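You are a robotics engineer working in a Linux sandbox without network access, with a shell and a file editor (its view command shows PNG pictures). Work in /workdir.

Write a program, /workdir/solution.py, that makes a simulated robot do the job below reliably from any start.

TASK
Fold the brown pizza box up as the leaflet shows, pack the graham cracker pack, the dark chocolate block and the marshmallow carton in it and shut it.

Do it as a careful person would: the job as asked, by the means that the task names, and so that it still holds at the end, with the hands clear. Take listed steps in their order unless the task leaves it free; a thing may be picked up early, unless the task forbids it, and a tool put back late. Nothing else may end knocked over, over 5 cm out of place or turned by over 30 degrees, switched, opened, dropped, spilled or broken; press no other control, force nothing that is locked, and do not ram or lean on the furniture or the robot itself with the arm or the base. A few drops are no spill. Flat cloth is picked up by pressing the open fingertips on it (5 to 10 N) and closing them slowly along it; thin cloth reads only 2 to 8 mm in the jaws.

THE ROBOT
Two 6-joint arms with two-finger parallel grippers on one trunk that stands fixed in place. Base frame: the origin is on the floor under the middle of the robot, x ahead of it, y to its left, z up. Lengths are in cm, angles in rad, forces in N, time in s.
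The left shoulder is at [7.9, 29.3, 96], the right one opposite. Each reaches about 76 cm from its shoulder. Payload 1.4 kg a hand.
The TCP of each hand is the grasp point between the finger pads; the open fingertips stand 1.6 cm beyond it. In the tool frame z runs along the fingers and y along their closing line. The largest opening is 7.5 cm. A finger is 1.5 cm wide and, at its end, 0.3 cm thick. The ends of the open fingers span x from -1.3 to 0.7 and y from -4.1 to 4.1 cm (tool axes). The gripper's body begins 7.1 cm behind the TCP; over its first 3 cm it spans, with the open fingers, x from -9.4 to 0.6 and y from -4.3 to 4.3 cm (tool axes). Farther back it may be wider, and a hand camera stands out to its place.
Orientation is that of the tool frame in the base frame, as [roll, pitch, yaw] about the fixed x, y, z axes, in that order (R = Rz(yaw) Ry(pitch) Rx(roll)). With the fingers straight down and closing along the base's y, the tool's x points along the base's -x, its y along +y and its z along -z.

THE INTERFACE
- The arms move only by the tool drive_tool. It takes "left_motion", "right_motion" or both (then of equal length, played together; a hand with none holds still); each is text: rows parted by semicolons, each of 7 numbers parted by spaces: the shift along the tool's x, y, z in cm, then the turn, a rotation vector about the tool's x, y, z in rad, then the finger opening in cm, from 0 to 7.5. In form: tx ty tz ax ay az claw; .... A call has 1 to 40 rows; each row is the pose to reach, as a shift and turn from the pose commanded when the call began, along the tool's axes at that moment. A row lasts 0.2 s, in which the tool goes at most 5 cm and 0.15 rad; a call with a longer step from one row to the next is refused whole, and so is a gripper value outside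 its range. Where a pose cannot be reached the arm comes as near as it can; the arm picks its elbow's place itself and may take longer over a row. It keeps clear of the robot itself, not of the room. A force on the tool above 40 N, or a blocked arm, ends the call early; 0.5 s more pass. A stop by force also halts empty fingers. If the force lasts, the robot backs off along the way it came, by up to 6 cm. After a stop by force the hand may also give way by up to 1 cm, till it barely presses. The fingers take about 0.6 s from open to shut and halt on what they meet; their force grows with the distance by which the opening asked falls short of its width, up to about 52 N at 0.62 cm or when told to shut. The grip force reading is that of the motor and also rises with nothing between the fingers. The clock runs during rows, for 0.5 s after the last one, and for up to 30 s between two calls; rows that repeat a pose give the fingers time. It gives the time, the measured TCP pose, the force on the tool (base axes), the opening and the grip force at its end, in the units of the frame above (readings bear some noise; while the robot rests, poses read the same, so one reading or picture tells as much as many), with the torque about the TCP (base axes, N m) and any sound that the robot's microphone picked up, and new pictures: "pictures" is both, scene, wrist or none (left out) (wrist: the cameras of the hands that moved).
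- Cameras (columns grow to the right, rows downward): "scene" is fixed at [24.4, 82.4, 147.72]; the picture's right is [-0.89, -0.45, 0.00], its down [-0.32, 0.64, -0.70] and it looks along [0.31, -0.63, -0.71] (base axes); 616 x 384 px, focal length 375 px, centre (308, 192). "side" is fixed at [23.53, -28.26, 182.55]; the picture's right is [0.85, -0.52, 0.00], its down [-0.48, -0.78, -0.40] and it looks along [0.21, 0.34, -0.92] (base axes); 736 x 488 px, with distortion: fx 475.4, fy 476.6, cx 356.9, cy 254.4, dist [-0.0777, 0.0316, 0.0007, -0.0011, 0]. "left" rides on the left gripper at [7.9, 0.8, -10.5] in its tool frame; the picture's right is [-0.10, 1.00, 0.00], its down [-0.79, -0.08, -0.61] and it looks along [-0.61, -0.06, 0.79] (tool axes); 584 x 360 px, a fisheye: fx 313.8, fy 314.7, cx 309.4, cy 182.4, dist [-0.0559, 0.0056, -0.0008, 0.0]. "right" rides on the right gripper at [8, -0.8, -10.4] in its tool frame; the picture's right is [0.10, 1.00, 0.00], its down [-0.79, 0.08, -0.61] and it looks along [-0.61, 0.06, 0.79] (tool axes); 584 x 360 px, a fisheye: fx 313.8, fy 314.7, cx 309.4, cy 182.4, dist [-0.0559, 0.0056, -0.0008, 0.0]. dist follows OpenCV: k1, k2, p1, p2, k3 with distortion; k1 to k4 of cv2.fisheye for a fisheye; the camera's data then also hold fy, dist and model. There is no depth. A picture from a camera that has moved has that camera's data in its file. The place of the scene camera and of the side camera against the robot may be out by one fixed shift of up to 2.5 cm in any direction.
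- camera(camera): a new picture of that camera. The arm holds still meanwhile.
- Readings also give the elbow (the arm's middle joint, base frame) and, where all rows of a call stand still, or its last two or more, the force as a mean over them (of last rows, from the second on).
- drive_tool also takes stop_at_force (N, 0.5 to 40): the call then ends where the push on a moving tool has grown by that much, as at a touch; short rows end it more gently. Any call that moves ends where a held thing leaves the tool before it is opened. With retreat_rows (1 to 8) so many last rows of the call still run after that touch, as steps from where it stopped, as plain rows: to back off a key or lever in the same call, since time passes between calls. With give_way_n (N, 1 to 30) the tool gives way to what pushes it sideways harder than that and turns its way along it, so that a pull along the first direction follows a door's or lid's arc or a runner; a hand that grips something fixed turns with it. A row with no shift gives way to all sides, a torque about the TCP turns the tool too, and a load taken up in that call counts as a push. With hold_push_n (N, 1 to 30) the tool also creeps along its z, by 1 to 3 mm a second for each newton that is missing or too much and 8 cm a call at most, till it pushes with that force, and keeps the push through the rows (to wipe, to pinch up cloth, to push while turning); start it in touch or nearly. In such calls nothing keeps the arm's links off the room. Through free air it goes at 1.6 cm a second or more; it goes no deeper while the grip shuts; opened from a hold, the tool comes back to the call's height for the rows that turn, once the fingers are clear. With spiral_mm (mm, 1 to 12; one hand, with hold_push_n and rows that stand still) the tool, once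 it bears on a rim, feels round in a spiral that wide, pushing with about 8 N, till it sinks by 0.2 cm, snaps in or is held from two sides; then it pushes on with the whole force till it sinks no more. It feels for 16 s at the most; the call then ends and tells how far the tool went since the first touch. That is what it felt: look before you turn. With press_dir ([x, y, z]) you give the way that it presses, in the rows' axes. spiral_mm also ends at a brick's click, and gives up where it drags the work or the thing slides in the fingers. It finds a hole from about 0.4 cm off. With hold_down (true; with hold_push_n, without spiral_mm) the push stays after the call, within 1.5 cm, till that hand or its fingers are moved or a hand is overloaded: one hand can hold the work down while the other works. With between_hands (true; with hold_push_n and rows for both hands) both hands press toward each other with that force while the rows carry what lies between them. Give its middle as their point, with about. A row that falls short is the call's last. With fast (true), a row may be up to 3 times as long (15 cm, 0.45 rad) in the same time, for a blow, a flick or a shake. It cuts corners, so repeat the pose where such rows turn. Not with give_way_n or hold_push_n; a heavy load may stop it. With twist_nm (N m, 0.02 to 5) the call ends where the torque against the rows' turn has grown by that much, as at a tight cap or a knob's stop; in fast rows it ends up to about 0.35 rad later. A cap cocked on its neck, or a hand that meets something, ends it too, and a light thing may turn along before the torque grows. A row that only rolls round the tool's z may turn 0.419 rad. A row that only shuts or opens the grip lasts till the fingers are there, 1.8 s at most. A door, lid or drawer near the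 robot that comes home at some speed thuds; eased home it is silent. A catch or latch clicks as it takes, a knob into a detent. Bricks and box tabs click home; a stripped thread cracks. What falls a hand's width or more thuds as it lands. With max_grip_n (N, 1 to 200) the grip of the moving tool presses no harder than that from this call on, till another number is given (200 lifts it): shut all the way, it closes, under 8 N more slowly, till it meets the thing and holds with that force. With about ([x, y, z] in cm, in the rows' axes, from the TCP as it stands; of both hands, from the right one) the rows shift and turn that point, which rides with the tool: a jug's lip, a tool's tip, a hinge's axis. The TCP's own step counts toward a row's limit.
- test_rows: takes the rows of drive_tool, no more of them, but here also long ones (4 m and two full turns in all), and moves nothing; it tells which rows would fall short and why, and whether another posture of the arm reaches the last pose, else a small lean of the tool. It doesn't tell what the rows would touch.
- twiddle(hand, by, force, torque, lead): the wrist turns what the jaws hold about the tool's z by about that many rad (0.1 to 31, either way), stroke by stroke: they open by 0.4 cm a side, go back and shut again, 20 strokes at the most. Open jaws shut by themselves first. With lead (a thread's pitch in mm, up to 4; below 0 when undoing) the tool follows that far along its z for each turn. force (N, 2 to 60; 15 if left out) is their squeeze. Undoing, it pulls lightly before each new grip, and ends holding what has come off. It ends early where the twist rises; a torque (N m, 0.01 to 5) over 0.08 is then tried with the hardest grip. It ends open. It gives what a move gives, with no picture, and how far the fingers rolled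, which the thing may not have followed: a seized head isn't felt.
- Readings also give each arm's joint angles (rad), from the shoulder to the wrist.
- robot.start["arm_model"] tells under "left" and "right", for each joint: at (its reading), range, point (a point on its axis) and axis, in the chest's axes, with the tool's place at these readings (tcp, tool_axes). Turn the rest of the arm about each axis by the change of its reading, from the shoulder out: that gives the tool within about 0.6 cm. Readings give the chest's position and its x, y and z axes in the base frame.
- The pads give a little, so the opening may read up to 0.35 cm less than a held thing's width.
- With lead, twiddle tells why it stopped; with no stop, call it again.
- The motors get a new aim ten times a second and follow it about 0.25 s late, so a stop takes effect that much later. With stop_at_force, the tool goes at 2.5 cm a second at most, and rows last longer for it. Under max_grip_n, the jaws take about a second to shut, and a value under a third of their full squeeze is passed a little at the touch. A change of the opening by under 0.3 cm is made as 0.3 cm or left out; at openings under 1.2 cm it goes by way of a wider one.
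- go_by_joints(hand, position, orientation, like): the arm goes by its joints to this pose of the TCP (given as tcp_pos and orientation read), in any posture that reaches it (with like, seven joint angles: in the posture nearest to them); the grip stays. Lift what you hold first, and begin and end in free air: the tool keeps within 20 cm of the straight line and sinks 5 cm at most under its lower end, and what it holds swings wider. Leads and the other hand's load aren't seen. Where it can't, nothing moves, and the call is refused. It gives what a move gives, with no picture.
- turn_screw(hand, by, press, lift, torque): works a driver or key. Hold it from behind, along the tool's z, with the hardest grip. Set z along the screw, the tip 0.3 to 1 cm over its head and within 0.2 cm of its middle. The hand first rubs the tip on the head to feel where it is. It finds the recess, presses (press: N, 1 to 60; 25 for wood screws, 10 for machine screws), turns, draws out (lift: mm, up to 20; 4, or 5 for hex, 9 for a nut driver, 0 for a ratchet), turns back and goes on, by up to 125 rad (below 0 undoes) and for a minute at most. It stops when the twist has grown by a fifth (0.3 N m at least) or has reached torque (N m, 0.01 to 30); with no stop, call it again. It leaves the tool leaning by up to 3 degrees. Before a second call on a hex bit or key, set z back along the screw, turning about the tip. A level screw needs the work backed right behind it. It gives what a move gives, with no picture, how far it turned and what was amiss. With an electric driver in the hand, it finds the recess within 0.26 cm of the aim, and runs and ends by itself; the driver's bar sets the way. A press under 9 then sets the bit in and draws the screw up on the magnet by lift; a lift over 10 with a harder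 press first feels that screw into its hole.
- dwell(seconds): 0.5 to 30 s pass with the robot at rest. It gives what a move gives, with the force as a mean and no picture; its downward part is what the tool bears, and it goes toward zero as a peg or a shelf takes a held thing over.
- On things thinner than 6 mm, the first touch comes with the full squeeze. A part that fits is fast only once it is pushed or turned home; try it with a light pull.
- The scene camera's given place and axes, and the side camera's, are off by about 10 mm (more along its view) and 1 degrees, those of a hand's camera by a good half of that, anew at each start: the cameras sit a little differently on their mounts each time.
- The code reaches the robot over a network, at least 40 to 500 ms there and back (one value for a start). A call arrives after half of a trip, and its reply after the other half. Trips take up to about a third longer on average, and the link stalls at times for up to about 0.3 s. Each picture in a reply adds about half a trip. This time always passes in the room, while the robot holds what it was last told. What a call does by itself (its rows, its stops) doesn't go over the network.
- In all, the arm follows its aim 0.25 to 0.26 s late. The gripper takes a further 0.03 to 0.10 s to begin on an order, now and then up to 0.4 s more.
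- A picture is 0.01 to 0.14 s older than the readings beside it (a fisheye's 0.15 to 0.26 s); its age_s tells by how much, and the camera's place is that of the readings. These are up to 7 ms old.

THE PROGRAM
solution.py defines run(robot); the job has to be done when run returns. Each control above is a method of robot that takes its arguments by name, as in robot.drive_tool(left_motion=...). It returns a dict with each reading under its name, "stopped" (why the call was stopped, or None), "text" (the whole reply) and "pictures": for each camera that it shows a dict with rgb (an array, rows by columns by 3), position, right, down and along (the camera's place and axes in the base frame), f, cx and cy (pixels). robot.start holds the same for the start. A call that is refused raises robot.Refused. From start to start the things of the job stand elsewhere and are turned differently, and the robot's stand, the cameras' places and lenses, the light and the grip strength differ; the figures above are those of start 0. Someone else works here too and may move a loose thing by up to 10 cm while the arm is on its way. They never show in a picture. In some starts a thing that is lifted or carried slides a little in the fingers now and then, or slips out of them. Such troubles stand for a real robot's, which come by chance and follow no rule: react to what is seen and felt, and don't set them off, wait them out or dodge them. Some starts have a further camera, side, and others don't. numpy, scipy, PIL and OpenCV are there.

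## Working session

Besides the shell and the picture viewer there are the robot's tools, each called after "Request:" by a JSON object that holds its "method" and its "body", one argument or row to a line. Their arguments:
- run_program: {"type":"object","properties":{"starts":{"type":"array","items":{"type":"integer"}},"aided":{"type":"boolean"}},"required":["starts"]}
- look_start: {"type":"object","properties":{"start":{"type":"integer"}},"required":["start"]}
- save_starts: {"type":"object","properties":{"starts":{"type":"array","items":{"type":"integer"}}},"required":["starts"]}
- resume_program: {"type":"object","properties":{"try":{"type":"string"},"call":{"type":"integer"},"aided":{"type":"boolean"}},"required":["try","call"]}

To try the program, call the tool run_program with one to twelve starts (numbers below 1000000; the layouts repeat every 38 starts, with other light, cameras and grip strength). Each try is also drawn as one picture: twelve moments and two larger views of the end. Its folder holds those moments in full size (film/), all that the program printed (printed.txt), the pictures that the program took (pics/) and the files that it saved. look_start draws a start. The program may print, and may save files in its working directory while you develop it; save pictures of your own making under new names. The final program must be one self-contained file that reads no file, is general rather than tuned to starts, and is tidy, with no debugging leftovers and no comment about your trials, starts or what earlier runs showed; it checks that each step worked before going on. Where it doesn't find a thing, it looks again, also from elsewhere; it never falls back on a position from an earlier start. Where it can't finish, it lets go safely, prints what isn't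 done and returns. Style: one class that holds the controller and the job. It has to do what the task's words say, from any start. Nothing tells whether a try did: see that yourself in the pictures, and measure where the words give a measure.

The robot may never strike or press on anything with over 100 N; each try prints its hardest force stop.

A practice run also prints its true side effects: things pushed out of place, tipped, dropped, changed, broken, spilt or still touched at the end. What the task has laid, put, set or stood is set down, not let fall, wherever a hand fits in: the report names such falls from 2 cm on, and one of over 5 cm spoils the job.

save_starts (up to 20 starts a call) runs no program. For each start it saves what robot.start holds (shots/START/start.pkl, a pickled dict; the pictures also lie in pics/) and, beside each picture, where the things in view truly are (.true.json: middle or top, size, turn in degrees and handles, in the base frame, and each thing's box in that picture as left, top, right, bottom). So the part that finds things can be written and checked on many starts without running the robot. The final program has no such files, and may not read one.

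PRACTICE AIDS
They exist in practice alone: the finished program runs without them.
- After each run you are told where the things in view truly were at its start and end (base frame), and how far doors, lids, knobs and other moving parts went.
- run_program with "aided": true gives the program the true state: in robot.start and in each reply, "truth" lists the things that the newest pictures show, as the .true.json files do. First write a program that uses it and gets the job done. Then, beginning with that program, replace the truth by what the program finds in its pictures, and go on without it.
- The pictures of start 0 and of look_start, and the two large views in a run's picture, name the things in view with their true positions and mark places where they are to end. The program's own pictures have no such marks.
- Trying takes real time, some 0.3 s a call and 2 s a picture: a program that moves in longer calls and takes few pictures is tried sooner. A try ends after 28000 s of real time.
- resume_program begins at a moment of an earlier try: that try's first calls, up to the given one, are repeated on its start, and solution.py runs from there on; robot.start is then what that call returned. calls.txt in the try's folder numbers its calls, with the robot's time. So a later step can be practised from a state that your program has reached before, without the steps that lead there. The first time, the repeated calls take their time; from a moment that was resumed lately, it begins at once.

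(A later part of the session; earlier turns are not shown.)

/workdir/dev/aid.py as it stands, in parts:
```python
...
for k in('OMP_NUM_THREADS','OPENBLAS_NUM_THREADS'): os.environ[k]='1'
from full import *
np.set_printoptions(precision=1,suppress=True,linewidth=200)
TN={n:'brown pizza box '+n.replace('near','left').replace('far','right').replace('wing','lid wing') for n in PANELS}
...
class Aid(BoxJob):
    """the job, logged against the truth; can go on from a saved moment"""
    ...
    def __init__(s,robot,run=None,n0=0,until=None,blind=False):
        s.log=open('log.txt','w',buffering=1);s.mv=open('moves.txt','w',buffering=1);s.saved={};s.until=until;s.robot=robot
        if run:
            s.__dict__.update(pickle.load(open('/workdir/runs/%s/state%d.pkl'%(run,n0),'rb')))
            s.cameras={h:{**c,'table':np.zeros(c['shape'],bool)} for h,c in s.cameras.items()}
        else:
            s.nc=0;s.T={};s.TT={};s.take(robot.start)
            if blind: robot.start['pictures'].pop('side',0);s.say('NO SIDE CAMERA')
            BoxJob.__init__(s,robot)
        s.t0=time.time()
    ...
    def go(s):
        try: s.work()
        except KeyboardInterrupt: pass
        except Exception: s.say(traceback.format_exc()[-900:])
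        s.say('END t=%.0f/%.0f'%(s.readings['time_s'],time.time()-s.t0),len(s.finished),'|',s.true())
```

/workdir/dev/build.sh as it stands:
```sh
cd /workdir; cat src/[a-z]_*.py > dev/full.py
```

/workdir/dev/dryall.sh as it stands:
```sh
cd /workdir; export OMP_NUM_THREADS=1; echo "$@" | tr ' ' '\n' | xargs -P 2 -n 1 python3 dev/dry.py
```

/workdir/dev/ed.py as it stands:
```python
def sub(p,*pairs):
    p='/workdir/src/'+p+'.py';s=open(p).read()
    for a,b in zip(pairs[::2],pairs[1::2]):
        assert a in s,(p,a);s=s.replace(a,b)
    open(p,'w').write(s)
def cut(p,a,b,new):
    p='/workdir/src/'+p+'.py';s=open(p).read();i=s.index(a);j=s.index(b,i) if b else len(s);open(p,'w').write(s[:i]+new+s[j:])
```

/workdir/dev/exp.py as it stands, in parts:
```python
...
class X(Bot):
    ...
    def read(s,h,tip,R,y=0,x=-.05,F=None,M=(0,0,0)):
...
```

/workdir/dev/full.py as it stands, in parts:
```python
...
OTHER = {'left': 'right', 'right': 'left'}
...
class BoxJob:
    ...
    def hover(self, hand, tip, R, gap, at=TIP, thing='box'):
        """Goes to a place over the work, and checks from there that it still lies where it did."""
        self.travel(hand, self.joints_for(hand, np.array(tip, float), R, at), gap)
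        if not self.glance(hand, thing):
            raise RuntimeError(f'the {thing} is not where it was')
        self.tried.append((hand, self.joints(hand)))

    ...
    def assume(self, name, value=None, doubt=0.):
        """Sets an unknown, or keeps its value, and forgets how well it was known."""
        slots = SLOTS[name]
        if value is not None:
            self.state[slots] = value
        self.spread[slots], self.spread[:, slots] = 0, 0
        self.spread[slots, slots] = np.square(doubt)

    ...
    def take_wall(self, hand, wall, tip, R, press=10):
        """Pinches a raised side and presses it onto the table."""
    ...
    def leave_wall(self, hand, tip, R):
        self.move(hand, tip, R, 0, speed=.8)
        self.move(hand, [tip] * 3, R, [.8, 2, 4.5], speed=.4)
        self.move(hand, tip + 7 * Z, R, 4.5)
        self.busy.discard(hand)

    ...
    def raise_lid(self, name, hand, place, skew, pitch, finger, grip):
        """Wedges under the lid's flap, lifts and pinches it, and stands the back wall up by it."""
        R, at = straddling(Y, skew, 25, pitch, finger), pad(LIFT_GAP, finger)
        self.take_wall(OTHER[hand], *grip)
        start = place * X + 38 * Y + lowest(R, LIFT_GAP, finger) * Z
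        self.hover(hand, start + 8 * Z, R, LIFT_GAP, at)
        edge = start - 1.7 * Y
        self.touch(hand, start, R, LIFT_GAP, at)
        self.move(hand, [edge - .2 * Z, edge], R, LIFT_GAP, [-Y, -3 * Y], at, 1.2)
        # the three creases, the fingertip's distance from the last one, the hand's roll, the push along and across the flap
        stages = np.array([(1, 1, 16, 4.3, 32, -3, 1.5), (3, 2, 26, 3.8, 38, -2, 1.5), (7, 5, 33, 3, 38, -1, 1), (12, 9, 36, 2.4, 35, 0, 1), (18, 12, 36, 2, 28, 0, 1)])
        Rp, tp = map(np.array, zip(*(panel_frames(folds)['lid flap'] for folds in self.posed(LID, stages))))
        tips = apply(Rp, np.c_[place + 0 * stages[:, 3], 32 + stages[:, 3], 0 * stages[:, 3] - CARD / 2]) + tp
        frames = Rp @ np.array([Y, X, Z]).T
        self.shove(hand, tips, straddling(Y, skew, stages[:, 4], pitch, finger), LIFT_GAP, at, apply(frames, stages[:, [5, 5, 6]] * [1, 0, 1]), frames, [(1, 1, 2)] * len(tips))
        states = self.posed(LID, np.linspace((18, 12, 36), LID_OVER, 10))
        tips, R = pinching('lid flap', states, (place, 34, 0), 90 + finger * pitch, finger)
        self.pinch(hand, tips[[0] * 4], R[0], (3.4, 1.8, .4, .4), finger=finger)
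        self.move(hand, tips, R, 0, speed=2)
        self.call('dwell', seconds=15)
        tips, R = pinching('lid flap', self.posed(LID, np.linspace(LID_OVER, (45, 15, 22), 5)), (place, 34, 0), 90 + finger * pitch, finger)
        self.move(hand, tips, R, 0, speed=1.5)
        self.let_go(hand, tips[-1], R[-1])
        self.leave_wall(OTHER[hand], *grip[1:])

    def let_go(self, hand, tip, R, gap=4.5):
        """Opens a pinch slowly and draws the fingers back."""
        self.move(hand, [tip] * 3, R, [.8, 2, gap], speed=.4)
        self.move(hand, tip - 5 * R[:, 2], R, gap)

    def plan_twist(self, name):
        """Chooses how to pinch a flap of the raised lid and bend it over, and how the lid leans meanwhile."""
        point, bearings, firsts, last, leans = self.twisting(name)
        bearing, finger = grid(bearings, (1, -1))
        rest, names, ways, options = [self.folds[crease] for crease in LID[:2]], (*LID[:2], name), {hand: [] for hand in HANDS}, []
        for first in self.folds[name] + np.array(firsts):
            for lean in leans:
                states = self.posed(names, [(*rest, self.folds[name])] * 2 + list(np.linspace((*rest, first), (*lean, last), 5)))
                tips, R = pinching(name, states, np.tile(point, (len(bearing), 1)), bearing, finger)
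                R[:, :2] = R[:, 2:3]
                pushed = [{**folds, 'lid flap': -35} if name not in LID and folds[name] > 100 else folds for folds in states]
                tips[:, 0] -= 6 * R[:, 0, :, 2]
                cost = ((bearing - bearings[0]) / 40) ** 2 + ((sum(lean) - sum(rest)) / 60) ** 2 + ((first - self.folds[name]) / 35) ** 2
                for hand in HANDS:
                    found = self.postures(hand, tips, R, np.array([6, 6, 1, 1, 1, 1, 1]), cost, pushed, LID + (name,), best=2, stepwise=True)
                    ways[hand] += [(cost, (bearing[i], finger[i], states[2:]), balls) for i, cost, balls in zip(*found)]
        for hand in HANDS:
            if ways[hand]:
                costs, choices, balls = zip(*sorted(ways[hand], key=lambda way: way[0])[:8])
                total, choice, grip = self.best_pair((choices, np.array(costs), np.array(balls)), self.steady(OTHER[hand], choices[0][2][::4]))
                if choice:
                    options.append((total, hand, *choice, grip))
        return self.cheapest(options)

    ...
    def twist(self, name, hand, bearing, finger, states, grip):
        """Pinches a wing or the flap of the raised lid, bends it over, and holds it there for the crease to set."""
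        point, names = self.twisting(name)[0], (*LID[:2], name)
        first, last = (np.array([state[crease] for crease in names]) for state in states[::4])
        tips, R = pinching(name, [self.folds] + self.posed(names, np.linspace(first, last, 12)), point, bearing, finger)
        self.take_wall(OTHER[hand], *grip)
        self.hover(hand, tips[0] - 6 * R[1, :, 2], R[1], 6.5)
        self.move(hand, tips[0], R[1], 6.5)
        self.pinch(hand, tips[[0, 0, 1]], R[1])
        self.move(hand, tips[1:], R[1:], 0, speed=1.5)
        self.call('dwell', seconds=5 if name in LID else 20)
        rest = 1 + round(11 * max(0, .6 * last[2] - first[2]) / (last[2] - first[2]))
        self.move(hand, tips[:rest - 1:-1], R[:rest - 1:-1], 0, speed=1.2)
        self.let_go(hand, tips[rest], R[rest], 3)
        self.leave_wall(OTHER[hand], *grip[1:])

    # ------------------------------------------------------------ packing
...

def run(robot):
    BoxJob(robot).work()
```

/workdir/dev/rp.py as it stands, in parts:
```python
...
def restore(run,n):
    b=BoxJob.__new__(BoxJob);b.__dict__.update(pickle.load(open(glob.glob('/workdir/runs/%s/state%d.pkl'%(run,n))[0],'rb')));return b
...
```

```bash
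cd /workdir/dev; cat > t70.py <<'E'
from rp import *
import time
run='082_start1';b=restore(run,700)
for n,a in zip(LID,(83,61,-2)): b.assume(n,a)
for h in HANDS: b.readings[h+'_joint angles']=np.insert(b.parked[h],2,0)
b.tried.clear()
op=b.best_pair
def bp(f,s):
    r=op(f,s);print('  pair',np.round(f[1][:3],1),np.round(np.sort(s[1])[:3],1),round(r[0],1));return r
b.best_pair=bp
for box in [(47,2,.5),(43,7,.1),(43,7,.3),(43,7,.55)]:
    b.assume('box',box);print(box);r=b.plan_twist('lid flap');print(r[:4],len(r)>1 and [[round(s[n]) for n in LID] for s in r[4]])
E
python t70.py; grep -n "def wall_grips" -A32 ../src/*.py
```

```text
(47, 2, 0.5)
  pair [3.9 3.9 4.2] [33.4 33.9 34.3] 40
(inf,) False
(43, 7, 0.1)
  pair [3.6 3.6 3.9] [28.7 30.1 30.6] 40
(inf,) False
(43, 7, 0.3)
  pair [3.6 3.6 3.8] [28.7 30.2 32.4] 40
(inf,) False
(43, 7, 0.55)
  pair [3.6 3.6 3.9] [33.  33.4 33.4] 40
(inf,) False
../src/e_fold.py:182:    def wall_grips(self, hand, wall, places, states=(None,)):
../src/e_fold.py-183-        """Ways to take a raised side by its faces, at one of these places along it."""
../src/e_fold.py-184-        _, out, crease, _ = PANELS[wall]
../src/e_fold.py-185-        place, pitch, finger = grid(range(len(places)), range(-40, 46, 5), (1, -1))
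../src/e_fold.py-186-        R = straddling(out, 0, 2, pitch, finger)
../src/e_fold.py-187-        tips = (crease + .1) * out + np.array(places)[place.astype(int), None] * Y + 3 * Z
../src/e_fold.py-188-        return tips, R, self.postures(hand, np.stack([tips + 7 * Z, tips], 1), R, 3.5, (pitch / 45) ** 2 + .3 * place + self.off_table(tips), states, [wall], -12 * Z)
../src/e_fold.py-189-
../src/e_fold.py-190-    def take_wall(self, hand, wall, tip, R, press=10):
../src/e_fold.py-191-        """Pinches a raised side and presses it onto the table."""
../src/e_fold.py-192-        astride = tip + (.3 + 4 * np.cos(np.radians(self.folds[wall]))) * PANELS[wall][1]
../src/e_fold.py-193-        self.park(OTHER[hand])
../src/e_fold.py-194-        self.hover(hand, astride + 7 * Z, R, 4.5)
../src/e_fold.py-195-        self.move(hand, astride, R, 4.5)
../src/e_fold.py-196-        self.pinch(hand, [tip] * 3, R)
../src/e_fold.py-197-        self.busy.add(hand)
../src/e_fold.py-198-        self.assume(wall, 88, 3)
../src/e_fold.py-199-        self.move(hand, self.tip(hand)[0], R, 0, -press * Z)
../src/e_fold.py-200-
../src/e_fold.py-201-    def leave_wall(self, hand, tip, R):
../src/e_fold.py-202-        self.move(hand, tip, R, 0, speed=.8)
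../src/e_fold.py-203-        self.move(hand, [tip] * 3, R, [.8, 2, 4.5], speed=.4)
../src/e_fold.py-204-        self.move(hand, tip + 7 * Z, R, 4.5)
../src/e_fold.py-205-        self.busy.discard(hand)
```

```bash
cd /workdir/dev; cat > e33.py <<'E'
from ed import *
sub('h_lid',"""                if choice:
                    options.append((total, hand, *choice, grip))
""","""                if self.packed:
                    total, choice, grip = costs[0], choices[0], None
                if choice:
                    options.append((total, hand, *choice, grip))
""","""and holds it there for the crease to set.\"\"\"""","""and holds it there for the crease to set; a packed box needs no holding.\"\"\"""",
"""        self.take_wall(OTHER[hand], *grip)
        self.hover(hand, tips[0] - 6 * R[1, :, 2], R[1], 6.5)""","""        if grip:
            self.take_wall(OTHER[hand], *grip)
        self.hover(hand, tips[0] - 6 * R[1, :, 2], R[1], 6.5)""",
"""        self.let_go(hand, tips[rest], R[rest], 3)
        self.leave_wall(OTHER[hand], *grip[1:])""","""        self.let_go(hand, tips[rest], R[rest], 3)
        if grip:
            self.leave_wall(OTHER[hand], *grip[1:])""")
E
python e33.py; bash build.sh; python t70.py; cat build.sh; cat last.sh
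cat > mkaid.sh <<'E'
# one file: the job, and the logging round it
cd /workdir; python3 - <<'P'
f=open('dev/full.py').read();a=open('dev/aid.py').read()
a=a.replace('from full import *\n','').replace("""            s.__dict__.update(pickle.load(open('/workdir/runs/%s/state%d.pkl'%(run,n0),'rb')))\n""","")
head,a=a.split('np.set_printoptions',1)
open('solution.py','w').write(head+f[:f.index('def run(robot)')]+'np.set_printoptions'+a+'\ndef run(robot):\n    Aid(robot).go()\n')
P
python3 -c "import ast;ast.parse(open('/workdir/solution.py').read())"
E
bash mkaid.sh; head -5 ../solution.py; tail -5 ../solution.py; bash dryall.sh 5 13 14 15
```

```text
(47, 2, 0.5)
  pair [3.9 3.9 4.2] [33.4 33.9 34.3] 40
(np.float64(3.8627777777777776), 'right', np.float64(120.0), np.float64(1.0)) [[83, 61, -2], [71, 46, 28], [59, 30, 58], [47, 15, 88], [35, 0, 118]]
(43, 7, 0.1)
  pair [3.6 3.6 3.9] [28.7 30.1 30.6] 40
(np.float64(3.5502777777777776), 'right', np.float64(110.0), np.float64(1.0)) [[83, 61, -2], [71, 46, 28], [59, 30, 58], [47, 15, 88], [35, 0, 118]]
(43, 7, 0.3)
  pair [3.6 3.6 3.8] [28.7 30.2 32.4] 40
(np.float64(3.5502777777777776), 'right', np.float64(110.0), np.float64(1.0)) [[83, 61, -2], [71, 46, 28], [59, 30, 58], [47, 15, 88], [35, 0, 118]]
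(43, 7, 0.55)
  pair [3.6 3.6 3.9] [33.  33.4 33.4] 40
(np.float64(3.5502777777777776), 'right', np.float64(110.0), np.float64(1.0)) [[83, 61, -2], [71, 46, 28], [59, 30, 58], [47, 15, 88], [35, 0, 118]]
cd /workdir; cat src/[a-z]_*.py > dev/full.py
# usage: last.sh [run prefix] [file] [from] [to]
d=/workdir/runs/$1; python3 - $d/${2:-log}.txt ${3:-0} ${4:-99999} <<'P'
import sys,re
prev={}
for ln in open(sys.argv[1]):
    ln=ln.rstrip()
    if 'stops so far' in ln: continue
    if '|' in ln:
        a,b=ln.rsplit('|',1);w=b.split();cur={'box':' '.join(w[:4]),**dict(x.split('=') for x in w[4:])}
        ch=[(v if k=='box' else k+'='+v) for k,v in cur.items() if prev.get(k)!=v]+[k+'=0' for k in prev if k not in cur];prev=cur
        ln=a+'| '+' '.join(ch)
    m=re.match(r'#(\d+)',ln)
    if m and not int(sys.argv[2])<=int(m[1])<=int(sys.argv[3]): continue
    print(re.sub(r'\[ +','[',re.sub(r' +',' ',ln)).replace('-0.0','0').replace('. ',' ').replace('.]',']')[:230])
P
import sys,os,pickle,re,time,traceback,importlib
for k in('OMP_NUM_THREADS','OPENBLAS_NUM_THREADS'): os.environ[k]='1'
"""Folds a pizza box from its flat blank, packs three snacks in it and shuts it.

Lengths are in cm, forces in N, creases in degrees. The box's frame has its origin on the table under the
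        except Exception: s.say(traceback.format_exc()[-900:])
        s.say('END t=%.0f/%.0f'%(s.readings['time_s'],time.time()-s.t0),len(s.finished),'|',s.true())

def run(robot):
    Aid(robot).go()
13 49s @41,14,-0.2 [>40,8,0.0] [>40,11,-0.1] [>42,14,0.2] [>44,8,0.6] [>44,8,0.3] 
5 77s @48,19,-0.2 {mc50,-20>44,-31} {dcb66,-16>46,-22} {gcp41,-7>44,-40} [>48,17,-0.2] start:ns=16 [>42,8,-0.2] [>40,11,0.0] [>40,11,-0.1] [>44,8,0.0] fold_:nfe=16 [>44,8,0.2] fold_:nbe=9 [>40,8,0.0] [>44,-4,0.2] [>46,8,0.6] [>44,8,0.3] 
14 68s @52,26,0.6 {mc41,-16>44,-31} {dcb54,-6>46,-22} {gcp31,1>56,-31} [>40,5,0.6] [>42,11,0.0] raise:fs=9 [>42,14,0.2] [>44,8,0.6] [>44,8,0.3] 
15 59s @53,18,0.3 [dcb70,-15>50,-28,-1.7] {mc54,-12>38,-31} {gcp38,-9>38,-22} [>40,5,0.3] [>42,11,0.0] raise:fs=9 [>42,14,0.2] [>46,5,0.6] [>44,5,0.2] 
```

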